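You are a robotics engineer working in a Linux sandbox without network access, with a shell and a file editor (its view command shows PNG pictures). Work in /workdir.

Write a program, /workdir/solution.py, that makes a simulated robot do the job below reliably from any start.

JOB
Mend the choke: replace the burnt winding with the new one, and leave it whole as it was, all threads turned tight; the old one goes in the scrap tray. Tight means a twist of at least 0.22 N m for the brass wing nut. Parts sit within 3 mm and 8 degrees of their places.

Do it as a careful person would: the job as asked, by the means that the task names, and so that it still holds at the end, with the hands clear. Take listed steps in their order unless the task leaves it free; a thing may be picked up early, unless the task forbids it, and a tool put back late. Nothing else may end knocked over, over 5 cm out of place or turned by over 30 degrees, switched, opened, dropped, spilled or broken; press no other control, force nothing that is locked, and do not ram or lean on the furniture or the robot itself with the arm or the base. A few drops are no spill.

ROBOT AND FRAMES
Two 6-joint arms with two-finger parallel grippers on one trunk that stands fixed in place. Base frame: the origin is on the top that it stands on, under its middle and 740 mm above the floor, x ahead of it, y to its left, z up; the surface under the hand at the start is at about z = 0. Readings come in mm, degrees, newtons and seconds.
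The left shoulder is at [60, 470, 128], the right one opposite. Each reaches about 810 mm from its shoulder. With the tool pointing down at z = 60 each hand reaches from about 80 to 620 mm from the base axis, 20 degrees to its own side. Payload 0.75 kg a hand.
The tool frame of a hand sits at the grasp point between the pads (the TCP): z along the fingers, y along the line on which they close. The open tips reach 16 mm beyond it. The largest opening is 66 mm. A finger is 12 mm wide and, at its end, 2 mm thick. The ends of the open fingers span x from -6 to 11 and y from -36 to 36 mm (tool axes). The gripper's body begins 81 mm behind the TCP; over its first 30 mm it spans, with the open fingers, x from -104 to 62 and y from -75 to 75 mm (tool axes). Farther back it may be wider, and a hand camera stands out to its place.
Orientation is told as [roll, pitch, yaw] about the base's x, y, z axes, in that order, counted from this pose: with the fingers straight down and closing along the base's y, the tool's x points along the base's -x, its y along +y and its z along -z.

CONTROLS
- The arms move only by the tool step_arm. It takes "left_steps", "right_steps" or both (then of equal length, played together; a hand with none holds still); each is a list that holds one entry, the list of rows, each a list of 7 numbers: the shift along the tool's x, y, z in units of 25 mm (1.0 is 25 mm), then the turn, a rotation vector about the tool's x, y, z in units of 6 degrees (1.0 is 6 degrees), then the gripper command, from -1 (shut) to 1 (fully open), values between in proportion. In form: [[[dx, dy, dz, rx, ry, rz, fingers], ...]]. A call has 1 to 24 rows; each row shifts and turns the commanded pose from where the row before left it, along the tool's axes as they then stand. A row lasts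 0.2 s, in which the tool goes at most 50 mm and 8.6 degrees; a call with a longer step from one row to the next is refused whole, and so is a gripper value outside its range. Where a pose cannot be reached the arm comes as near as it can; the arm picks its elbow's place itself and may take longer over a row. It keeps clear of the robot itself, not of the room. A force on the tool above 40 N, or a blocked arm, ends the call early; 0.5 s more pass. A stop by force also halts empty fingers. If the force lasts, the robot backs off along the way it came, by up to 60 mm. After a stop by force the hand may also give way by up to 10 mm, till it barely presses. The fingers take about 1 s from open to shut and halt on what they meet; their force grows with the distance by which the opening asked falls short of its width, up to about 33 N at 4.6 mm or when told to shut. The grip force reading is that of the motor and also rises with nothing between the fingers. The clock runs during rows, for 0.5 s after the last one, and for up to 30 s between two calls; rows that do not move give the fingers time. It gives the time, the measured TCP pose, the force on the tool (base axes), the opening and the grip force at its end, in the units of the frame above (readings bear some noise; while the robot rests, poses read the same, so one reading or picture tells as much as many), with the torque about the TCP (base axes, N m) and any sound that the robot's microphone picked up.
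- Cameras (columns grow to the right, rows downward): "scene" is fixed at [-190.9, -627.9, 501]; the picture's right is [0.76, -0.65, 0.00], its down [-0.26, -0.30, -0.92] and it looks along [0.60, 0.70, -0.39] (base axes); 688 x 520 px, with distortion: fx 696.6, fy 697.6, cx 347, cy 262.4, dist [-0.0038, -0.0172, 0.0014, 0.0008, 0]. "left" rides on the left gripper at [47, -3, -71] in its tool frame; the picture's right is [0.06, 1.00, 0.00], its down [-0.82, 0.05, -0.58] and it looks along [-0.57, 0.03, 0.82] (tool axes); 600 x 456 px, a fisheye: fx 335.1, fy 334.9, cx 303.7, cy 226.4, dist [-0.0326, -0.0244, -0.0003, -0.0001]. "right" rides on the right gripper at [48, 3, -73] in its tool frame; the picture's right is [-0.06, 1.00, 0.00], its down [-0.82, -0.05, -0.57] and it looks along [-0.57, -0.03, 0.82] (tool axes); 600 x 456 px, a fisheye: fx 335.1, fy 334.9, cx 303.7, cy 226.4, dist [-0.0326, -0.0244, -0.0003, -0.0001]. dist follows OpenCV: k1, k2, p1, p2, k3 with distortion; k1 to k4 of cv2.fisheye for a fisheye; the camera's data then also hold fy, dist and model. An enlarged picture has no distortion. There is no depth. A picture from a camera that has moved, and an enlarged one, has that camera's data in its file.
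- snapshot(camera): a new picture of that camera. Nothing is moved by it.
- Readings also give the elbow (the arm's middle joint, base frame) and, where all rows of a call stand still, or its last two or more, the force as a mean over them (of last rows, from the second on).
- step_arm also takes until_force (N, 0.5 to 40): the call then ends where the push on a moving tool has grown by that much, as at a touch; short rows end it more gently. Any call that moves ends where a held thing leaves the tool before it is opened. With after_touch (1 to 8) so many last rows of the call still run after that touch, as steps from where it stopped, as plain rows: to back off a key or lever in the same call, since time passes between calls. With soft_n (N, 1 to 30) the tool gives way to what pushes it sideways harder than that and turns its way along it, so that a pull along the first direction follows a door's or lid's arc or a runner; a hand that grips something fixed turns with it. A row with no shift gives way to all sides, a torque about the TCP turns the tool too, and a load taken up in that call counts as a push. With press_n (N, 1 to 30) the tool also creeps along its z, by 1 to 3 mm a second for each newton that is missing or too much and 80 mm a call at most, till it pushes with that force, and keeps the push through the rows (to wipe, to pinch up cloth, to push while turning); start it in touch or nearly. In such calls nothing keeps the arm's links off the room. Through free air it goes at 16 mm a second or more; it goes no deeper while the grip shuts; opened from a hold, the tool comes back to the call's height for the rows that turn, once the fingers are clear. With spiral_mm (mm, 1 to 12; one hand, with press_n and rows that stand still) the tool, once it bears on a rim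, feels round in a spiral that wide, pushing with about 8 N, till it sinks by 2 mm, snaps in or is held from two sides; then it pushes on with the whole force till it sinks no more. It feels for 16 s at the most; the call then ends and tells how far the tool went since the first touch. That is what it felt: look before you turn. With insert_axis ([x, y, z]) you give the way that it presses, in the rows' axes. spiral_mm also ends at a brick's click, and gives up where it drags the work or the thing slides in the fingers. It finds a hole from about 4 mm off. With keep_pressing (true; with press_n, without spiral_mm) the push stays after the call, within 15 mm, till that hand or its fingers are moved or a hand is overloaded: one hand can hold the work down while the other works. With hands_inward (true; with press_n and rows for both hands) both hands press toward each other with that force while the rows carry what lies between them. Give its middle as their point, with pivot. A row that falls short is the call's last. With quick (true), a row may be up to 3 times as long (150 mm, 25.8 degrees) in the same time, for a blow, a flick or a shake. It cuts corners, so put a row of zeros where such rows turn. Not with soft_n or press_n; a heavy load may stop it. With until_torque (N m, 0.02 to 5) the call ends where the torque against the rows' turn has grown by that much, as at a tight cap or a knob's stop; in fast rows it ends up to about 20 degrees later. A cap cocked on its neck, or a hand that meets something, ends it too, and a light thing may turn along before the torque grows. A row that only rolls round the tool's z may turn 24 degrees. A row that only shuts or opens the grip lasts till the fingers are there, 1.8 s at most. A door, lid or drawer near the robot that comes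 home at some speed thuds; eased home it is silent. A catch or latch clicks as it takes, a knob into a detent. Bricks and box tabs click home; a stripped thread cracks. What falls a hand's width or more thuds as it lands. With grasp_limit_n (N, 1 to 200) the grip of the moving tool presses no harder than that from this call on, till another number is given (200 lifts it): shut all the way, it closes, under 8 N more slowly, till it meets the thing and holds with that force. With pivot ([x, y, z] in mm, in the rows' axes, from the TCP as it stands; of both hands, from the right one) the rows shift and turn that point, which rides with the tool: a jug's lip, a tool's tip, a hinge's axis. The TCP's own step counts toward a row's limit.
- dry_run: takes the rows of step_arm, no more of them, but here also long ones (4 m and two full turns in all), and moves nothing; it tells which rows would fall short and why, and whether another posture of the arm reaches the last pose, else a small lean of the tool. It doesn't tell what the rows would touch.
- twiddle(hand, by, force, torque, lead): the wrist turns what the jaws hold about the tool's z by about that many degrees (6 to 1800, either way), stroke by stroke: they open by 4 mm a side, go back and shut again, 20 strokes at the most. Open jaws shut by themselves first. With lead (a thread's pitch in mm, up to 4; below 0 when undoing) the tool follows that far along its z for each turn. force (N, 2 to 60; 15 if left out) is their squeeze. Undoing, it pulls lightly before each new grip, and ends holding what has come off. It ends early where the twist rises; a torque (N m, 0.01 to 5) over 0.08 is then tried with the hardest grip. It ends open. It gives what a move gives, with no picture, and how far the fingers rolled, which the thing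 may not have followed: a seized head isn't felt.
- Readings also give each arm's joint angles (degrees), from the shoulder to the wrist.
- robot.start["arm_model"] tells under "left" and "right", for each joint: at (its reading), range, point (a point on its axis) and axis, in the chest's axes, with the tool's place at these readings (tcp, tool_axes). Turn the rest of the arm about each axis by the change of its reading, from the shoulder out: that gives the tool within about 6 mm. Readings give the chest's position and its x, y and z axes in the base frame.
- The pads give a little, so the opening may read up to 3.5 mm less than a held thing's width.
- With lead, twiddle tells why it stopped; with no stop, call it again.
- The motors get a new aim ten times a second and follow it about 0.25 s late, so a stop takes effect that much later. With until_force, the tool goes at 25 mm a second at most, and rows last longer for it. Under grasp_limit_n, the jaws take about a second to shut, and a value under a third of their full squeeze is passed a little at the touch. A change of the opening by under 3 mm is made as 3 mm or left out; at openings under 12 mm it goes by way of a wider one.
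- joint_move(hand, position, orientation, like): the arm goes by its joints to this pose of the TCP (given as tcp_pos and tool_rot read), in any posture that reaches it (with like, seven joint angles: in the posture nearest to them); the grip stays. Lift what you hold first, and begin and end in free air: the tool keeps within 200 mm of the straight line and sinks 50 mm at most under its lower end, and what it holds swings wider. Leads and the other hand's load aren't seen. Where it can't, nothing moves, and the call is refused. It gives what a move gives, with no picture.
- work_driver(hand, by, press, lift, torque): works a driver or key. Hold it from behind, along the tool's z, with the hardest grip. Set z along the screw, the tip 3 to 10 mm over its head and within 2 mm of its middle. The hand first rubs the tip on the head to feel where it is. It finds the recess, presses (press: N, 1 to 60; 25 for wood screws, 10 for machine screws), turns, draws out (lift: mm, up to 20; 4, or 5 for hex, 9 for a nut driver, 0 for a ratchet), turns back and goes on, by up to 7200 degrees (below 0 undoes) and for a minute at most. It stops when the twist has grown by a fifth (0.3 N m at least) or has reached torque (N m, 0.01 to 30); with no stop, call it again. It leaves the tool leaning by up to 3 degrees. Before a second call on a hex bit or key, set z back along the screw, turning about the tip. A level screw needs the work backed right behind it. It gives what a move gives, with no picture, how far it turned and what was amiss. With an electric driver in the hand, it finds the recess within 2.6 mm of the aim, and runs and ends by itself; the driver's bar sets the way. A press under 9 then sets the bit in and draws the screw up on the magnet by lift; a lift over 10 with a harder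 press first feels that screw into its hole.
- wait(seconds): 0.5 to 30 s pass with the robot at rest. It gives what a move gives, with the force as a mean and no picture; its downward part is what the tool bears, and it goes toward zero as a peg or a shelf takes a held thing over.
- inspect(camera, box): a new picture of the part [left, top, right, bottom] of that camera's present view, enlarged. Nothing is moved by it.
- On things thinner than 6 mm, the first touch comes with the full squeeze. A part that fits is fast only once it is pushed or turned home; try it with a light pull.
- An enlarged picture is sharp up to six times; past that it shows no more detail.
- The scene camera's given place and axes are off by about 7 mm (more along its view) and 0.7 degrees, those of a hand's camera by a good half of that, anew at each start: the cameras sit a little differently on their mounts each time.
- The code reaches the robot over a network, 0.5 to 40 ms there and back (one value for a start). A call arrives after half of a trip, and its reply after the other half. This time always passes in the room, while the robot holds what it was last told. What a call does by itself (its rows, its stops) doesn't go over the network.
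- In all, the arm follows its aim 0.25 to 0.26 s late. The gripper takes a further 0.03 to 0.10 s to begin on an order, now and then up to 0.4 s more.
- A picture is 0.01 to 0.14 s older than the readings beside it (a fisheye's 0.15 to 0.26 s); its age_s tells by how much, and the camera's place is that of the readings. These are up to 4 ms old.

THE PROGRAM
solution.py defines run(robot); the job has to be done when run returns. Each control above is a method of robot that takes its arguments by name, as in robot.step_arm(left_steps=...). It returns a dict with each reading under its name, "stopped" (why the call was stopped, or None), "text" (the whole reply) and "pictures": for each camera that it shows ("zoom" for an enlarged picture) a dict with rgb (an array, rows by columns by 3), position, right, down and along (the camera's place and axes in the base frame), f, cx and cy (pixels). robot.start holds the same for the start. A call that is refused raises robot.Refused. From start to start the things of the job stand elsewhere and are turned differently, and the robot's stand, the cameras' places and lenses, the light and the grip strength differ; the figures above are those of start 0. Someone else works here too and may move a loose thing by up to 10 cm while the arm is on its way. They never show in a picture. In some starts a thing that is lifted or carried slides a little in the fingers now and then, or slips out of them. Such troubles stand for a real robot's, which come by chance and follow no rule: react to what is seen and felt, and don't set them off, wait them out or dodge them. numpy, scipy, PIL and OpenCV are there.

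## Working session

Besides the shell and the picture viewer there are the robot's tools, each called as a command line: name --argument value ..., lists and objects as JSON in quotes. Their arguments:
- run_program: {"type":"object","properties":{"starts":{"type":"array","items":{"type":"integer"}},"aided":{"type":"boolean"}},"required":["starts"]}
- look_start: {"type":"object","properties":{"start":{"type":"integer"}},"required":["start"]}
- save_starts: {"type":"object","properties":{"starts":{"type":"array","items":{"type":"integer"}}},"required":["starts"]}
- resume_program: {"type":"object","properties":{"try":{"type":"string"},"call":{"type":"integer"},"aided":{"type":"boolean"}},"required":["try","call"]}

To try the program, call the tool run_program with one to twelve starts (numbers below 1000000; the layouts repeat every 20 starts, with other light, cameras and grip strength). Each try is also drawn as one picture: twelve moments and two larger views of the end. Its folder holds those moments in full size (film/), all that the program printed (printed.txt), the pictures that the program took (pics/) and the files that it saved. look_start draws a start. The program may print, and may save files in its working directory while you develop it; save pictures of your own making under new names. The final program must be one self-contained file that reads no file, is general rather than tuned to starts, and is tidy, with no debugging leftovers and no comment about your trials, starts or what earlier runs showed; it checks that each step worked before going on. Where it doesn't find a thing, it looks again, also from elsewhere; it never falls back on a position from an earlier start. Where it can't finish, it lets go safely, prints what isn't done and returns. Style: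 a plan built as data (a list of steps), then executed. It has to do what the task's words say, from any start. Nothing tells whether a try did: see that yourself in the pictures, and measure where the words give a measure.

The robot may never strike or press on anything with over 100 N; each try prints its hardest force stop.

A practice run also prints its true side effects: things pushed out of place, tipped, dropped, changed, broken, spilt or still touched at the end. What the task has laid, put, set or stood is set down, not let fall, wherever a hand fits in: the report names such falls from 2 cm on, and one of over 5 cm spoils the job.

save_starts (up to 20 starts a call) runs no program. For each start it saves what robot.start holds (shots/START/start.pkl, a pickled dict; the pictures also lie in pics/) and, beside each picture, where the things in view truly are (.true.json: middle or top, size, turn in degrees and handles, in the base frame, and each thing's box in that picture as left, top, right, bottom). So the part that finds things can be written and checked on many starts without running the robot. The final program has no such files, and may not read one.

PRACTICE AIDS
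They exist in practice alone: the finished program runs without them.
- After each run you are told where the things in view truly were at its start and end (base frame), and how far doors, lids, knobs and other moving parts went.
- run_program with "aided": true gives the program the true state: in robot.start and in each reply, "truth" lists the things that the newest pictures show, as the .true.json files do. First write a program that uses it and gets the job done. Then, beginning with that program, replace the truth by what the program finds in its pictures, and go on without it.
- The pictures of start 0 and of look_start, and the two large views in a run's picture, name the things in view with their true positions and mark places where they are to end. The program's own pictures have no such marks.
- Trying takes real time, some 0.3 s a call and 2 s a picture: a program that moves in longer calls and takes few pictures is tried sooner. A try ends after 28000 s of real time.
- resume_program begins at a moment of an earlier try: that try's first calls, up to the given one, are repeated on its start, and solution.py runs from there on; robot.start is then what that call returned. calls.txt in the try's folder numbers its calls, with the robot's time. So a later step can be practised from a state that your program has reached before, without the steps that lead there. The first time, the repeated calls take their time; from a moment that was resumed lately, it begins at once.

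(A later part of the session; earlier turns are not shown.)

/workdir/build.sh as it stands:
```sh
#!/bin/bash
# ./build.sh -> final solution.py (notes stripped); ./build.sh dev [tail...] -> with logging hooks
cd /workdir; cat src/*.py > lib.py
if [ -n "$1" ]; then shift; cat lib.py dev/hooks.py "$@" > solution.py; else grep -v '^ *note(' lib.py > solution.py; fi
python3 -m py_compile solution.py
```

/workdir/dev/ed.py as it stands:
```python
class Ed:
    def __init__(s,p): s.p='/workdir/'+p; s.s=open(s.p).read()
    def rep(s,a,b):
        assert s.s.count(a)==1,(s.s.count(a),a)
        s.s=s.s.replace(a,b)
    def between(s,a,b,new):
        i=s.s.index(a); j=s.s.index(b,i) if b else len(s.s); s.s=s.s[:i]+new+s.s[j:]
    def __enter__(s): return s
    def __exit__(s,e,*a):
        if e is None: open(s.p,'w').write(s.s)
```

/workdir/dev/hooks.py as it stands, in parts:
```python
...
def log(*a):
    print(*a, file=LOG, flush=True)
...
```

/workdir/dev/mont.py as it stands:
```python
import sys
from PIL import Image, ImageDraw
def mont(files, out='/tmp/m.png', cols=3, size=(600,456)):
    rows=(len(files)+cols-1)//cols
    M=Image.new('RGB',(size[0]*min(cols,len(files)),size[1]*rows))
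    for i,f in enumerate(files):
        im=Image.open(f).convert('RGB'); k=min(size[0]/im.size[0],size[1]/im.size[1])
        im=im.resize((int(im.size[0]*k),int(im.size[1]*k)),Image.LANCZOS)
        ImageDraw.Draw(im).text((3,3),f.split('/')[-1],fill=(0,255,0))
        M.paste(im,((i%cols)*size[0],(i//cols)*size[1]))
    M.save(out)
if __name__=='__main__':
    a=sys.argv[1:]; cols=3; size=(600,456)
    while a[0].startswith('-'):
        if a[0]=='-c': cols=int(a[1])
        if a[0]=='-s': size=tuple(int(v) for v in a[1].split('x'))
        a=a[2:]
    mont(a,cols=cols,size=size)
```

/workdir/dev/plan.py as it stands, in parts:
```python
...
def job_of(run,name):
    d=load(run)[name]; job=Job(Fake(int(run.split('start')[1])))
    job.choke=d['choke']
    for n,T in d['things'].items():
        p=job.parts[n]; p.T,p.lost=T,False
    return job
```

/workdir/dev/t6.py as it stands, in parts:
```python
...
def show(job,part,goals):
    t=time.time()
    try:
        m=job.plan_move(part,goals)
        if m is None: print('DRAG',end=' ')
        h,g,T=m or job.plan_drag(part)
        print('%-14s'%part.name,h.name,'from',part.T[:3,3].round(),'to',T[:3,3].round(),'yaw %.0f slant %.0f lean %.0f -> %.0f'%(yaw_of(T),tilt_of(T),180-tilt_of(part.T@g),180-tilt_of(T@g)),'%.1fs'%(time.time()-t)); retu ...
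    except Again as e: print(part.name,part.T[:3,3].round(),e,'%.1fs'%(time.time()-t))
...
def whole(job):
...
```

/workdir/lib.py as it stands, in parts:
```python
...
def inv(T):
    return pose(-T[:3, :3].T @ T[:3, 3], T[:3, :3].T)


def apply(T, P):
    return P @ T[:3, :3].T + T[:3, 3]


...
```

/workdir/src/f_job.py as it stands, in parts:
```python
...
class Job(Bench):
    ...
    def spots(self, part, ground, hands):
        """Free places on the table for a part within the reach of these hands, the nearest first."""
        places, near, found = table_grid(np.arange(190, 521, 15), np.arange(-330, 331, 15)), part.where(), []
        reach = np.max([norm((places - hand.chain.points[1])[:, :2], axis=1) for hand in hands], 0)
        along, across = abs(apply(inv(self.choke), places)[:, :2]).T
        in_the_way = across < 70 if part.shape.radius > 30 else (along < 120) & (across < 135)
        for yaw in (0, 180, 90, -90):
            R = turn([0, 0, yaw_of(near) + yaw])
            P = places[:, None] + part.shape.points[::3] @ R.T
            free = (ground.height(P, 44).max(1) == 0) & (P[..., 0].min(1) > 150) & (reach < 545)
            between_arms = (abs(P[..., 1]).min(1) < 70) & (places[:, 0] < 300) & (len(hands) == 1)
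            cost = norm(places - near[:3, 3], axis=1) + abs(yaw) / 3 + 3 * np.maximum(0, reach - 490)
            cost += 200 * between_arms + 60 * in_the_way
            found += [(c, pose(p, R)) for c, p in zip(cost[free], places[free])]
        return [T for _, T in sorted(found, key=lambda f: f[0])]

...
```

```bash
cd /workdir && python3 - <<'E'
import sys; sys.path.insert(0,'dev')
from ed import Ed
with Ed('src/f_job.py') as e:
    e.rep('''        along, across = abs(apply(inv(self.choke), places)[:, :2]).T
        in_the_way = across < 70 if part.shape.radius > 30 else (along < 120) & (across < 135)
''','''        along, across = apply(inv(self.choke), places)[:, :2].T
        shunned = across > -70 if part.shape.radius > 30 else (abs(along) < 120) & (abs(across) < 135)
''')
    e.rep("200 * between_arms + 60 * in_the_way","200 * between_arms + 120 * shunned")
E
./build.sh dev dev/drops.py; cd dev; python3 t6.py 020_start47 020_start52 020_start54 019_start45 2>&1 | cut -c1-100; ls ../runs | tail -30 | tr '\n' ' '
```

```text
== 020_start47
left nut       left from [382. 160. 114.] to [310. 240.   0.] yaw -93 slant 0 lean 0 -> 0 0.5s
left bush      left from [382. 160. 105.] to [250. 210.   0.] yaw -93 slant 0 lean 0 -> 0 1.3s
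right nut      right from [372. -11. 114.] to [295. -90.   0.] yaw -93 slant 0 lean 0 -> 0 0.5s
right bush     right from [372. -11. 105.] to [ 310. -165.    0.] yaw -93 slant 0 lean 0 -> 0 1.6s
bar            left from [377.  75.  96.] to [190. 225.   0.] yaw -93 slant 0 lean 0 -> 0 0.6s
yoke           left from [377.  75.  74.] to [265.  75.   0.] yaw -93 slant 0 lean 0 -> 0 0.8s
burnt winding  left from [377.  75.  26.] to [190. -45.   0.] yaw -93 slant 0 lean 0 -> 0 0.2s
burnt winding  right from [190. -45.   0.] to [ 423. -202.    4.] yaw -93 slant 0 lean 0 -> 0 0.1s
new winding    left from [428. 250.   2.] to [377.  75.  26.] yaw -93 slant 0 lean 0 -> 0 0.1s
yoke           left from [265.  75.   0.] to [377.  75.  74.] yaw -93 slant 0 lean 0 -> 0 0.1s
bar            left from [190. 225.   0.] to [377.  75.  96.] yaw -93 slant 0 lean 0 -> 0 0.1s
left bush      left from [250. 210.   0.] to [382. 160. 105.] yaw -93 slant 0 lean 0 -> 0 0.1s
left nut       left from [310. 240.   0.] to [382. 160. 120.] yaw -93 slant 0 lean 0 -> 0 0.1s
right bush     right from [ 310. -165.    0.] to [372. -11. 105.] yaw -93 slant 0 lean 0 -> 0 0.1s
right nut      right from [295. -90.   0.] to [372. -11. 120.] yaw -93 slant 0 lean 0 -> 0 0.1s
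== 020_start52
left nut       left from [354.  46. 115.] to [280. 120.   0.] yaw -92 slant 0 lean 0 -> 0 0.6s
left bush      left from [355.  46. 105.] to [220.  90.   0.] yaw -92 slant 0 lean 0 -> 0 1.5s
right nut      right from [ 350. -126.  114.] to [ 280. -195.    0.] yaw -92 slant 0 lean 0 -> 0 0.5
right bush     right from [ 350. -126.  105.] to [ 220. -165.    0.] yaw -92 slant 0 lean 0 -> 0 1.3
bar            right from [352. -40.  96.] to [ 220. -315.    0.] yaw -92 slant 0 lean 0 -> 0 0.4s
yoke           right from [352. -40.  74.] to [250. -45.   0.] yaw -92 slant 0 lean 0 -> 0 0.6s
burnt winding  right from [352. -40.  26.] to [ 403. -312.    4.] yaw -92 slant 0 lean 0 -> 0 0.1s
DRAG new winding    left from [405. 110.   1.] to [448.  84.   1.] yaw -10 slant 2 lean 5 -> 5 0.4s
DRAG new winding    left from [448.  84.   1.] to [446.  34.   1.] yaw -10 slant 2 lean 5 -> 5 0.5s
DRAG new winding    left from [446.  34.   1.] to [445. -16.   1.] yaw -10 slant 2 lean 19 -> 19 0.4
yoke           right from [250. -45.   0.] to [352. -40.  74.] yaw -92 slant 0 lean 0 -> 0 0.1s
bar            right from [ 220. -315.    0.] to [352. -40.  96.] yaw -92 slant 0 lean 0 -> 0 0.1s
left bush      left from [220.  90.   0.] to [355.  46. 105.] yaw -92 slant 0 lean 0 -> 0 0.1s
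left nut       left from [280. 120.   0.] to [355.  46. 120.] yaw -92 slant 0 lean 0 -> 0 0.1s
right bush     right from [ 220. -165.    0.] to [ 350. -126.  105.] yaw -92 slant 0 lean 0 -> 0 0.1
right nut      right from [ 280. -195.    0.] to [ 350. -126.  120.] yaw -92 slant 0 lean 0 -> 0 0.1
== 020_start54
left nut       left from [327. 115. 114.] to [325. 225.   0.] yaw -92 slant 0 lean 0 -> 0 0.6s
left bush      left from [328. 115. 105.] to [250. 195.   0.] yaw -92 slant 0 lean 0 -> 0 1.4s
right nut      right from [322. -56. 114.] to [ 250. -135.    0.] yaw -92 slant 0 lean 0 -> 0 0.6s
right bush     right from [322. -56. 105.] to [190. -90.   0.] yaw -92 slant 0 lean 0 -> 0 1.5s
bar            left from [325.  29.  96.] to [190. 210.   0.] yaw -92 slant 0 lean 0 -> 0 0.6s
yoke           left from [325.  29.  74.] to [400. 300.   0.] yaw -92 slant 0 lean 0 -> 0 0.9s
burnt winding  right from [325.  29.  26.] to [ 375. -243.    4.] yaw -92 slant 0 lean 0 -> 0 0.1s
new winding    left from [470. 183.  -3.] to [325.  29.  26.] yaw -92 slant 0 lean 1 -> 0 0.1s
yoke           left from [400. 300.   0.] to [325.  29.  74.] yaw -92 slant 0 lean 0 -> 0 0.1s
bar            left from [190. 210.   0.] to [325.  29.  96.] yaw -92 slant 0 lean 0 -> 0 0.1s
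left bush      left from [250. 195.   0.] to [328. 115. 105.] yaw -92 slant 0 lean 0 -> 0 0.1s
left nut       left from [325. 225.   0.] to [328. 115. 120.] yaw -92 slant 0 lean 0 -> 0 0.1s
right bush     right from [190. -90.   0.] to [322. -56. 105.] yaw -92 slant 0 lean 0 -> 0 0.1s
right nut      right from [ 250. -135.    0.] to [322. -56. 120.] yaw -92 slant 0 lean 0 -> 0 0.1s
== 019_start45
Traceback (most recent call last):
  File "/workdir/dev/t6.py", line 27, in <module>
    print('==',run); whole(job_of(run,'o004'))
                           ~~~~~~^^^^^^^^^^^^
  File "/workdir/dev/plan.py", line 8, in job_of
    d=load(run)[name]; job=Job(Fake(int(run.split('start')[1])))
      ~~~~^^^^^
  File "/workdir/dev/data.py", line 7, in load
    return {d['name'][:-4]:d for d in pickle.load(open(f'/workdir/runs/{run}/data.pkl','rb'))}
                                                  ~~~~^^^^^^^^^^^^^^^^^^^^^^^^^^^^^^^^^^^^^^
FileNotFoundError: [Errno 2] No such file or directory: '/workdir/runs/019_start45/data.pkl'
012_start27 012_start32 013_start20 014_start20 015_start20 016_start32 016_start41 016_start42 016_start43 016_start44 016_start45 016_start46 016_start50 017_start41 018_start41 019_start41 020_start47 020_start48 020_start49 020_start51 020_start52 020_start53 020_start54 020_start55 020_start56 020_start57 020_start58 020_start59 021_start53 021_start60 
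```

```bash
cd /workdir && python3 - <<'E'
import sys; sys.path.insert(0,'dev')
from ed import Ed
with Ed('src/f_job.py') as e:
    e.rep("200 * between_arms + 120 * shunned","1000 * between_arms + 80 * shunned")
E
./build.sh dev dev/drops.py; cd dev; cat > t12.py <<'E'
from t6 import *
import io,contextlib,re
runs=['016_start%d'%s for s in (41,42,43,44,45,46,50)]+['020_start%d'%s for s in (47,48,49,51,52,53,54,55,56,57,58,59)]+['021_start60']
for run in runs[int(sys.argv[1])::2]:
    f=io.StringIO(); job=job_of(run,'o004'); c=job.choke[:2,3].round()
    with contextlib.redirect_stdout(f): whole(job)
    L=f.getvalue().strip().split('\n'); out=[]
    for l in L:
        m=re.match(r'(.{14}) (\w+) from .* to \[(.*)\] yaw \S+ slant (\S+) lean (\S+) -> (\S+)',l)
        if not m or 'DRAG' in l: out.append('!!'+l); continue
        x,y,z=map(float,m[3].split())
        if z<1: out.append('%s(%s %d,%d%s)'%(''.join(w[:2] for w in m[1].split()),m[2][0],x,y,'' if int(m[5])<5 else ' lean'+m[5]))
    print(run[-2:],c,len(L),' '.join(out))
E
(python3 t12.py 0 > /tmp/a.txt &  python3 t12.py 1 > /tmp/b.txt; wait; cat /tmp/a.txt /tmp/b.txt)
```

```text
41 [369.  62.] 15 lenu(l 430,225) lebu(l 295,225) rinu(r 295,-105) ribu(r 235,-90) ba(l 220,180) yo(l 295,330) buwi(l 205,0)
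43 [357.  62.] 15 lenu(l 415,225) lebu(l 280,225) rinu(r 280,-105) ribu(r 220,-90) ba(l 205,180) yo(l 490,255) buwi(l 205,0)
45 [283.  31.] 14 lenu(l 220,195) lebu(l 370,225) rinu(r 205,-120) ribu(r 220,-195) ba(l 295,285) yo(l 220,330)
50 [325.  32.] 14 lenu(l 235,180) lebu(l 385,195) rinu(r 265,-135) ribu(r 190,-90) ba(l 190,330) yo(l 310,255)
48 [368.  60.] 15 lenu(l 430,225) lebu(l 295,225) rinu(r 295,-105) ribu(r 235,-90) ba(l 220,180) yo(l 295,330) buwi(l 205,0)
51 [361.  72.] 15 lenu(l 430,240) lebu(l 250,195) rinu(r 280,-90) ribu(r 220,-90) ba(l 190,210) yo(l 505,270) buwi(l 205,0)
53 [369.  62.] 16 lenu(l 430,225) lebu(l 295,225) rinu(r 295,-90) ribu(r 235,-105) ba(l 220,180) yo(l 505,270) buwi(l 205,0) newi(l 295,330 lean34)
55 [375.  73.] 17 lenu(l 295,225) lebu(l 445,240) rinu(r 310,-90) ribu(r 250,-90) ba(l 220,180) yo(l 370,300) buwi(l 205,0) rinu(r 310,-90) rinu(r 310,-90) rinu(r 310,-90)
57 [310.  24.] 14 lenu(l 235,180) lebu(l 400,210) rinu(r 235,-135) ribu(r 235,-210) ba(l 190,330) yo(l 310,255)
59 [382.  59.] 15 lenu(l 295,210) lebu(l 235,150) rinu(r 325,-105) ribu(r 250,-90) ba(l 280,285) yo(l 445,330) buwi(l 220,0)
42 [374.  70.] 15 lenu(l 445,225) lebu(l 295,255) rinu(r 295,-90) ribu(r 310,-165) ba(l 295,330) yo(l 220,90) buwi(l 205,0)
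44 [364.  67.] 15 lenu(l 310,240) lebu(l 250,210) rinu(r 280,-90) ribu(r 220,-90) ba(l 190,225) yo(l 385,285) buwi(l 205,0)
46 [364.  81.] 15 lenu(l 280,240) lebu(l 220,165) rinu(r 295,-90) ribu(r 235,-105) ba(l 280,315) yo(l 475,135) buwi(l 205,0)
47 [377.  75.] 15 lenu(l 310,240) lebu(l 250,210) rinu(r 295,-90) ribu(r 310,-165) ba(l 190,225) yo(l 520,300) buwi(l 205,0)
49 [355.  53.] 15 lenu(l 430,210) lebu(l 250,180) rinu(r 280,-105) ribu(r 220,-90) ba(l 190,195) yo(l 280,300) buwi(l 205,0)
52 [352. -40.] 15 lenu(l 280,120) lebu(l 220,90) rinu(r 280,-195) ribu(r 220,-165) ba(r 220,-315) yo(r 460,-120) newi(l 205,0)
54 [325.  29.] 14 lenu(l 325,225) lebu(l 250,195) rinu(r 250,-135) ribu(r 190,-90) ba(l 190,210) yo(l 400,300)
56 [380.  87.] 19 lenu(l 310,255) lebu(l 250,210) rinu(l 235,90 lean12) ribu(l 205,165 lean12) ba(l 250,330) yo(l 505,225) buwi(l 205,0) ribu(l 205,165) ribu(l 205,165) ribu(l 205,165) rinu(l 235,90) rinu(l 235,90) rinu(l 235,90)
58 [361.  75.] 15 lenu(l 445,225) lebu(l 250,210) rinu(r 280,-90) ribu(r 220,-90) ba(l 190,225) yo(l 520,300) buwi(l 205,0)
60 [304.  -6.] 14 lenu(l 235,150) lebu(l 385,150) rinu(r 235,-165) ribu(r 415,-135) ba(r 190,-315) yo(l 235,225)
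```

run_program --starts '[61,62,72,74]' --aided true

```text
start 61: the program ran to its end; ended at 979 s after 623 calls; force stops 0; side effects: none; picture: runs/022_start61/film.png
truly, at the start (base frame, mm): winding middle [370.0, 122.0, 49.0], turned -90.0 degrees; winding middle [518.0, 341.0, 23.0], turned 123.0 degrees; winding middle [370.0, 18.0, 49.0], turned -90.0 degrees; laminated iron yoke middle [370.0, 70.0, 85.0], turned -90.0 degrees; clamp bar middle [370.0, 70.0, 101.0], turned -90.0 degrees; white insulating bush middle [370.0, 156.0, 109.0], turned -90.0 degrees; white insulating bush middle [370.0, -16.0, 109.0], turned -90.0 degrees; brass wing nut middle [370.0, 156.0, 124.0], turned -90.0 degrees; brass wing nut middle [370.0, -16.0, 124.0], turned -90.0 degrees; burnt winding middle [370.0, 70.0, 49.0], turned -90.0 degrees; scrap tray top [430.0, -200.0, 4.0], turned -90.0 degrees; choke core middle [370.0, 70.0, 64.0], turned -90.0 degrees; scrap tray middle [430.0, -200.0, 16.0], turned -90.0 degrees
truly, at the end (base frame, mm): winding middle [369.0, 122.0, 49.0], turned -91.0 degrees; winding middle [518.0, 341.0, 23.0], turned 123.0 degrees; winding middle [368.0, 18.0, 49.0], turned -91.0 degrees; laminated iron yoke middle [369.0, 70.0, 85.0], turned -91.0 degrees; clamp bar middle [364.0, 68.0, 118.0], turned -88.0 degrees; white insulating bush middle [293.0, 230.0, 5.0], turned -90.0 degrees; white insulating bush middle [240.0, -83.0, 5.0], turned -90.0 degrees; brass wing nut middle [458.0, 221.0, 10.0], turned -112.0 degrees; brass wing nut middle [301.0, -99.0, 10.0], turned -92.0 degrees; burnt winding middle [369.0, 70.0, 49.0], turned -91.0 degrees; scrap tray top [430.0, -200.0, 4.0], turned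 -90.0 degrees; choke core middle [369.0, 70.0, 64.0], turned -91.0 degrees; scrap tray middle [430.0, -200.0, 16.0], turned -90.0 degrees
failed 8 ('dropper', 'bar') the left hand was stopped

start 62: the program ran to its end; ended at 899 s after 560 calls; force stops 0; side effects: none; picture: runs/022_start62/film.png
truly, at the start (base frame, mm): winding middle [370.0, 122.0, 49.0], turned -90.0 degrees; winding middle [230.0, 178.0, 23.0], turned -112.0 degrees; winding middle [370.0, 18.0, 49.0], turned -90.0 degrees; laminated iron yoke middle [370.0, 70.0, 85.0], turned -90.0 degrees; clamp bar middle [370.0, 70.0, 101.0], turned -90.0 degrees; white insulating bush middle [370.0, 156.0, 109.0], turned -90.0 degrees; white insulating bush middle [370.0, -16.0, 109.0], turned -90.0 degrees; brass wing nut middle [370.0, 156.0, 124.0], turned -90.0 degrees; brass wing nut middle [370.0, -16.0, 124.0], turned -90.0 degrees; burnt winding middle [370.0, 70.0, 49.0], turned -90.0 degrees; scrap tray top [430.0, -200.0, 4.0], turned -90.0 degrees; choke core middle [370.0, 70.0, 64.0], turned -90.0 degrees; scrap tray middle [430.0, -200.0, 16.0], turned -90.0 degrees
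truly, at the end (base frame, mm): 
failed 12 ('dropper', 'yoke') no hand can take the yoke

start 72: the program ran to its end; ended at 937 s after 597 calls; force stops 0; side effects: none; picture: runs/022_start72/film.png
truly, at the start (base frame, mm): winding middle [370.0, 22.0, 49.0], turned -90.0 degrees; winding middle [418.0, 120.0, 23.0], turned 171.0 degrees; winding middle [370.0, -82.0, 49.0], turned -90.0 degrees; laminated iron yoke middle [370.0, -30.0, 85.0], turned -90.0 degrees; clamp bar middle [370.0, -30.0, 101.0], turned -90.0 degrees; white insulating bush middle [370.0, 56.0, 109.0], turned -90.0 degrees; white insulating bush middle [370.0, -116.0, 109.0], turned -90.0 degrees; brass wing nut middle [370.0, 56.0, 124.0], turned -90.0 degrees; brass wing nut middle [370.0, -116.0, 124.0], turned -90.0 degrees; burnt winding middle [370.0, -30.0, 49.0], turned -90.0 degrees; scrap tray top [430.0, -300.0, 4.0], turned -90.0 degrees; scrap tray middle [430.0, -300.0, 16.0], turned -90.0 degrees; choke core middle [370.0, -30.0, 64.0], turned -90.0 degrees
truly, at the end (base frame, mm): winding middle [373.0, 21.0, 49.0], turned -91.0 degrees; winding middle [418.0, 120.0, 23.0], turned 171.0 degrees; winding middle [371.0, -82.0, 49.0], turned -91.0 degrees; laminated iron yoke middle [413.0, -30.0, 18.0], turned -93.0 degrees; clamp bar middle [449.0, -36.0, 5.0], turned -80.0 degrees; white insulating bush middle [278.0, 125.0, 5.0], turned -90.0 degrees; white insulating bush middle [225.0, -115.0, 5.0], turned -90.0 degrees; brass wing nut middle [303.0, -188.0, 10.0], turned -94.0 degrees; burnt winding middle [372.0, -31.0, 49.0], turned -91.0 degrees; scrap tray top [430.0, -300.0, 4.0], turned -90.0 degrees; choke core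 middle [372.0, -31.0, 64.0], turned -91.0 degrees; scrap tray middle [430.0, -300.0, 16.0], turned -90.0 degrees
failed 12 ('dropper', 'yoke') no hand can take the yoke

start 74: the program ran to its end; ended at 727 s after 460 calls; force stops 1, the hardest at 42 N; side effects: none; picture: runs/022_start74/film.png
truly, at the start (base frame, mm): winding middle [320.0, 72.0, 49.0], turned -90.0 degrees; winding middle [457.0, 173.0, 23.0], turned -73.0 degrees; winding middle [320.0, -32.0, 49.0], turned -90.0 degrees; laminated iron yoke middle [320.0, 20.0, 85.0], turned -90.0 degrees; clamp bar middle [320.0, 20.0, 101.0], turned -90.0 degrees; white insulating bush middle [320.0, 106.0, 109.0], turned -90.0 degrees; white insulating bush middle [320.0, -66.0, 109.0], turned -90.0 degrees; brass wing nut middle [320.0, 106.0, 124.0], turned -90.0 degrees; brass wing nut middle [320.0, -66.0, 124.0], turned -90.0 degrees; burnt winding middle [320.0, 20.0, 49.0], turned -90.0 degrees; scrap tray top [380.0, -250.0, 4.0], turned -90.0 degrees; choke core middle [320.0, 20.0, 64.0], turned -90.0 degrees; scrap tray middle [380.0, -250.0, 16.0], turned -90.0 degrees
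truly, at the end (base frame, mm): winding middle [319.0, 72.0, 49.0], turned -92.0 degrees; winding middle [457.0, 173.0, 23.0], turned -73.0 degrees; winding middle [315.0, -32.0, 49.0], turned -92.0 degrees; laminated iron yoke middle [316.0, 20.0, 85.0], turned -92.0 degrees; clamp bar middle [376.0, 15.0, 5.0], turned 90.0 degrees; white insulating bush middle [217.0, 163.0, 5.0], turned -90.0 degrees; white insulating bush middle [210.0, -104.0, 5.0], turned -90.0 degrees; brass wing nut middle [276.0, 196.0, 10.0], turned -111.0 degrees; brass wing nut middle [255.0, -149.0, 10.0], turned -96.0 degrees; burnt winding middle [317.0, 20.0, 49.0], turned -92.0 degrees; scrap tray top [380.0, -250.0, 4.0], turned -90.0 degrees; choke core middle [316.0, 20.0, 64.0], turned -92.0 degrees; scrap tray middle [380.0, -250.0, 16.0], turned -90.0 degrees
failed 9 ('dropper', 'bar') no hand can take the bar
```

```bash
cd /workdir && cat > dev/show.sh <<'E'
#!/bin/bash
# show.sh run... : the trouble lines of the logs from the first DROP / slip on
for r in "$@"; do echo == $r; grep -E "^STEP|^DROP|AGAIN|FAILED|^move|^drag|examined|Traceback|left the tool|force" /workdir/runs/$r/log.txt | sed -n '/DROP\|left the tool\|AGAIN/,$p' | sed 's/  */ /g; s/; the commanded.*//' | cut -c1-150; done
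E
chmod +x dev/show.sh; dev/show.sh 022_start61 022_start62 022_start72 022_start74
```

```text
== 022_start61
DROP bar [ 0. 3. 140.]
 examined bar 0.80 0.80 o053.jpg err [ 0.6 -0.8 1. ] ttilt 10 at [370.5 59. 113.6] yaw -93.4 tilt 10.1
STEP dropper bar call 362 t 556.7
move bar left [368.07 60.15 96. ] -91.76 slant 0.00 lean 10.07 0.00
 !! 381 step_arm stopped in row 7 (left hand): the held thing left the tool
AGAIN the left hand was stopped
 examined bar 0.81 0.81 o056.jpg err [ 0.1 -1.3 0.7] ttilt 10 at [370. 58.5 113.3] yaw -92.9 tilt 10.0
move bar left [368.07 60.15 96. ] -91.76 slant 0.00 lean 10.04 0.00
 !! 411 step_arm stopped in row 7 (left hand): the held thing left the tool
AGAIN the left hand was stopped
 examined bar 0.71 0.71 o059.jpg err [-0.1 -0.8 1.6] ttilt 10 at [368. 59.1 114.1] yaw -91.5 tilt 10.2
move bar left [368.07 60.15 96. ] -91.76 slant 0.00 lean 10.20 0.00
 !! 444 step_arm stopped in row 8 (left hand): the held thing left the tool
AGAIN the left hand was stopped
 examined bar 0.77 0.77 o062.jpg err [ 0.3 -0.9 1.4] ttilt 10 at [367.2 57.5 122.8] yaw -91.2 tilt 169.9
move bar left [368.07 60.15 96. ] -91.76 slant 0.00 lean 10.09 0.00
 !! 481 step_arm stopped in row 8 (left hand): the held thing left the tool
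AGAIN the left hand was stopped
 examined bar 0.79 0.79 o065.jpg err [-0.6 -0.3 1. ] ttilt 10 at [366.6 59.7 113.6] yaw -90.8 tilt 9.8
move bar left [368.07 60.15 96. ] -91.76 slant 0.00 lean 9.84 0.00
 !! 514 step_arm stopped in row 7 (left hand): the held thing left the tool
AGAIN the left hand was stopped
 examined bar 0.82 0.82 o068.jpg err [0.7 0.4 0.9] ttilt 10 at [365.8 59.3 113.5] yaw -90.3 tilt 9.8
move bar left [368.07 60.15 96. ] -91.76 slant 0.00 lean 9.79 0.00
 !! 551 step_arm stopped in row 7 (left hand): the held thing left the tool
AGAIN the left hand was stopped
 examined bar 0.74 0.74 o071.jpg err [ 1.4 -0.2 -0.4] ttilt 10 at [365.4 58.8 113.1] yaw 90.3 tilt 9.8
move bar left [368.07 60.15 96. ] -91.76 slant 0.00 lean 9.82 0.00
 !! 583 step_arm stopped in row 8 (left hand): the held thing left the tool
AGAIN the left hand was stopped
 examined bar 0.79 0.79 o074.jpg err [1. 0.5 0. ] ttilt 10 at [364. 59.5 113.6] yaw 91.0 tilt 10.0
move bar left [368.07 60.15 96. ] -91.76 slant 0.00 lean 9.98 0.00
 !! 623 step_arm stopped in row 9 (left hand): the held thing left the tool
AGAIN the left hand was stopped
FAILED ('dropper', 'bar') the left hand was stopped
== 022_start62
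DROP bar [ 1. 9. 139.]
 examined bar 0.78 0.78 o053.jpg err [ 1.2 -0. 1.4] ttilt 90 at [439.9 62. 11.5] yaw -97.5 tilt 90.7
STEP dropper bar call 323 t 513.1
drag bar left [431.01 63.22 11.36] [481.01 62.43 11.36] grip [-86.27 -13.2 7.4 ] lean 13.29
move bar left [490. 285. 20.85] -12.08 slant 44.62 lean 12.01 45.38
AGAIN the bar has been turned over
 examined bar 0.77 0.77 o062.jpg err [ 0.9 -2.5 0.3] ttilt 90 at [493.8 291.6 9.6] yaw -13.0 tilt 80.0
move bar left [490. 285. 8.91] -12.48 slant 44.62 lean 9.99 45.38
AGAIN the bar has been turned over
 examined bar 0.82 0.82 o067.jpg err [ 0. -2. -1.4] ttilt 0 at [491.8 280.1 -0.8] yaw -11.9 tilt 8.4
move bar left [373.42 70.66 96. ] -90.91 slant 0.00 lean 8.40 0.00
DROP bar [ 2. -46. 138.]
 examined bar 0.77 0.77 o071.jpg err [ 3.3 -2. 1.1] ttilt 0 at [226.2 74.6 1.7] yaw 45.7 tilt 8.7
STEP dropper bar call 464 t 746.6
move bar left [373.42 70.66 96. ] -90.91 slant 0.00 lean 8.69 0.00
DROP bar [ -6. -74. 137.]
 examined bar 0.85 0.85 o077.jpg err [ -9. 0. -135.7] ttilt 0 at [290.4 77. 0.8] yaw 99.3 tilt 1.7
STEP park bar call 506 t 816.9
STEP dropper yoke call 506 t 816.9
move yoke left [373.42 70.66 74. ] -90.91 slant 0.00 lean 0.00 0.00
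DROP yoke [ 1. -52. 96.]
 examined yoke 0.82 0.82 o081.jpg err [-53. -4.9 -70.7] ttilt 0 at [330.8 69.7 15.5] yaw -74.0 tilt 96.3
STEP dropper yoke call 546 t 881.5
AGAIN no hand can take the yoke
AGAIN no hand can take the yoke
AGAIN no hand can take the yoke
AGAIN no hand can take the yoke
AGAIN no hand can take the yoke
AGAIN no hand can take the yoke
AGAIN no hand can take the yoke
AGAIN no hand can take the yoke
FAILED ('dropper', 'yoke') no hand can take the yoke
== 022_start72
DROP bar [ -1. -52. 138.]
 examined bar 0.91 0.91 o052.jpg err [0.5 1.6 0.4] ttilt 0 at [289.5 -35.5 0.9] yaw -89.6 tilt 1.2
STEP dropper bar call 310 t 490.4
drag bar left [289.45 -35.46 0.89] [247.07 -8.93 0.89] grip [ 3.21 -4.3 22.79] lean 22.02
AGAIN the fingers missed the bar
drag bar left [288.11 -36.36 1.62] [245.72 -9.84 1.62] grip [ 2.85 -4.3 21.82] lean 20.98
AGAIN the fingers missed the bar
drag bar left [297.58 -36.52 1.95] [255.19 -10. 1.95] grip [-86.2 -5.63 21.8 ] lean 27.79
AGAIN the fingers missed the bar
drag bar left [300.76 -37.66 0.86] [250.79 -35.88 0.86] grip [-86.13 -4.3 21.87] lean 20.94
AGAIN the fingers missed the bar
drag bar left [297.55 -39.07 0.58] [255.16 -12.55 0.58] grip [-93.29 0. 22.28] lean 34.00
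move bar left [190. 30. 0.] -89.74 slant 0.00 lean 24.00 24.05
move bar right [352.75 -40.24 96. ] -92.04 slant 0.00 lean 0.05 0.00
DROP bar [ 1. 19. 142.]
 examined bar 0.85 0.85 o077.jpg err [ 1.2 0.5 -1.4] ttilt 0 at [451.7 -42.3 -0.8] yaw -82.4 tilt 10.3
STEP dropper bar call 472 t 745.6
move bar right [ 220. -270. 0.] -82.37 slant 0.00 lean 44.93 42.61
move bar right [352.75 -40.24 96. ] -92.04 slant 0.00 lean 0.21 0.00
DROP bar [ 1. 26. 137.]
 examined bar 0.86 0.86 o087.jpg err [ 0.7 0.5 -2.8] ttilt 0 at [431.3 -45.9 -2.2] yaw -80.8 tilt 13.0
STEP park bar call 542 t 856.1
STEP dropper yoke call 542 t 856.1
move yoke right [352.75 -40.24 74. ] -92.04 slant 0.00 lean 0.00 0.00
DROP yoke [ 1. 33. 96.]
 examined yoke 0.73 0.73 o091.jpg err [ 0. 0.7 -0.8] ttilt 165 at [391. -39.2 27.9] yaw 86.2 tilt 165.4
STEP dropper yoke call 583 t 920.1
AGAIN no hand can take the yoke
AGAIN no hand can take the yoke
AGAIN no hand can take the yoke
AGAIN no hand can take the yoke
AGAIN no hand can take the yoke
AGAIN no hand can take the yoke
AGAIN no hand can take the yoke
AGAIN no hand can take the yoke
FAILED ('dropper', 'yoke') no hand can take the yoke
== 022_start74
DROP bar [ -1. -2. 141.]
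 examined bar 0.77 0.77 o052.jpg err [-0.6 -1. -0. ] ttilt 11 at [318. 28.7 126.4] yaw 89.1 tilt 169.2
STEP dropper bar call 313 t 490.2
move bar left [320.42 31. 96. ] -91.94 slant 0.00 lean 10.78 0.00
DROP bar [ 4. 63. 135.]
 examined bar 0.91 0.91 o056.jpg err [ 0.7 -0. 0. ] ttilt 0 at [384.4 24.9 0.5] yaw -90.7 tilt 6.4
STEP dropper bar call 352 t 559.9
drag bar left [384.44 24.88 1.45] [434.41 23.19 1.45] grip [-86.23 5.63 20.36] lean 21.65
 !! 382 step_arm stopped in row 3 (left hand): the force on the tool passed its limit at 42 N (the readings are from after the stop)
AGAIN the left hand was stopped
drag bar right [383.68 26.06 1.55] [426.11 -0.39 1.55] grip [85.87 4.3 22.46] lean 20.83
AGAIN the fingers missed the bar
drag bar right [381.3 25.79 0.49] [423.73 -0.66 0.49] grip [86.03 4.3 22.77] lean 20.96
AGAIN the fingers missed the bar
drag bar right [376.74 25.32 1.09] [419.17 -1.13 1.09] grip [86.11 4.3 21.81] lean 21.02
AGAIN the fingers missed the bar
drag bar right [374.73 24.49 1.08] [417.16 -1.96 1.08] grip [86.11 4.3 21.76] lean 20.96
AGAIN the fingers missed the bar
AGAIN no hand can take the bar
AGAIN no hand can take the bar
AGAIN no hand can take the bar
FAILED ('dropper', 'bar') no hand can take the bar
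```

```bash
cd /workdir && grep -B12 -A2 "passed its limit" runs/022_start74/log.txt | cut -c1-230 | sed 's/bias.*F/F/'; python3 dev/mont.py -c 2 -s 900x450 runs/022_start61/o053.jpg runs/022_start74/o058.jpg runs/022_start62/o060.jpg runs/022_start62/o061.jpg runs/022_start62/o081.jpg runs/022_start72/o091.jpg
```

```text
   drive l t=583 mv [-2.5 -0.1 -3.2] miss [ 2.67  0.09  3.16 -0.31 -0.41  0.27] dq [-0.21 -0.24 -0.3  -0.01  0.    0.07] F [10.3, -5.7, 11.4] 
   drive l t=584 mv [-2.7 -0.1 -3.2] miss [ 2.67  0.08  3.16 -0.37 -0.37  0.24] dq [-0.23 -0.24 -0.29  0.04 -0.    0.  ] F [5.5, -2.1, 11.5] 
   drive l t=586 mv [-2.7 -0.1 -3.2] miss [ 2.65  0.13  3.23 -0.35 -0.38  0.22] dq [-0.22 -0.24 -0.3   0.02  0.02  0.01] F [-0.9, 4.8, 11.1] 
   drive l t=587 mv [-2.6 -0.1 -3.2] miss [ 2.71  0.2   3.16 -0.41 -0.31  0.26] dq [-0.26 -0.23 -0.28  0.1   0.01 -0.03] F [12.6, -5.4, 14.7] 
   drive l t=588 mv [-2.7 -0.2 -3.2] miss [ 2.55  0.24  3.17 -0.5  -0.34  0.2 ] dq [-0.26 -0.33 -0.11  0.11 -0.11 -0.15] F [13.4, -6.3, 16.3] 
   drive l t=589 mv [-2.5 -0.2 -3.2] miss [ 2.46  0.17  3.34 -0.45 -0.36  0.17] dq [-0.23 -0.32 -0.16  0.08 -0.05 -0.12] F [-0.4, 5.4, 11.8] 
   drive l t=591 mv [-2.5 -0.2 -3.3] miss [ 2.68  0.18  3.18 -0.39 -0.44  0.24] dq [-0.23 -0.31 -0.18  0.01 -0.1  -0.02] F [15.4, -6.7, 18.1] 
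   drive l t=592 mv [-2.7 -0.2 -3.2] miss [ 2.54  0.19  3.18 -0.42 -0.39  0.27] dq [-0.24 -0.33 -0.11  0.06 -0.12 -0.03] F [12.4, -3.9, 18.2] 
   drive l t=593 mv [-2.5 -0.2 -3.2] miss [ 2.43  0.29  3.25 -0.42 -0.35  0.27] dq [-0.25 -0.34 -0.1   0.09 -0.09 -0.03] F [10.9, -1.7, 19.0] 
   drive l t=595 mv [-2.4 -0.3 -3.3] miss [ 2.54  0.35  3.25 -0.47 -0.35  0.2 ] dq [-0.26 -0.34 -0.11  0.09 -0.09 -0.13] F [9.5, -2.0, 19.2] 
   drive l t=596 mv [-2.5 -0.4 -3.2] miss [ 2.54  0.35  3.25 -0.47 -0.35  0.2 ] dq [-0.26 -0.34 -0.11  0.09 -0.09 -0.13] F [9.3, -0.5, 20.9] 
   drive l t=597 mv [-2.5 -0.4 -3.2] miss [ 2.54  0.35  3.16 -0.46 -0.35  0.2 ] dq [-0.26 -0.33 -0.11  0.09 -0.09 -0.13] F [12.6, -3.0, 23.7] 
  !! 382 step_arm stopped in row 3 (left hand): the force on the tool passed its limit at 42 N (the readings are from after the stop); the commanded pose is now the measured one | t: 598.4 left joints allow a turn about the tool's
   drive l t=598 mv [-2.5 -0.4 -3.2] miss [ 2.66  0.02  3.11 -0.59 -0.41  0.29] dq [-0.27 -0.38 -0.01  0.16 -0.28 -0.12] F [9.7, -6.5, 5.2] the left h
AGAIN the left hand was stopped
```

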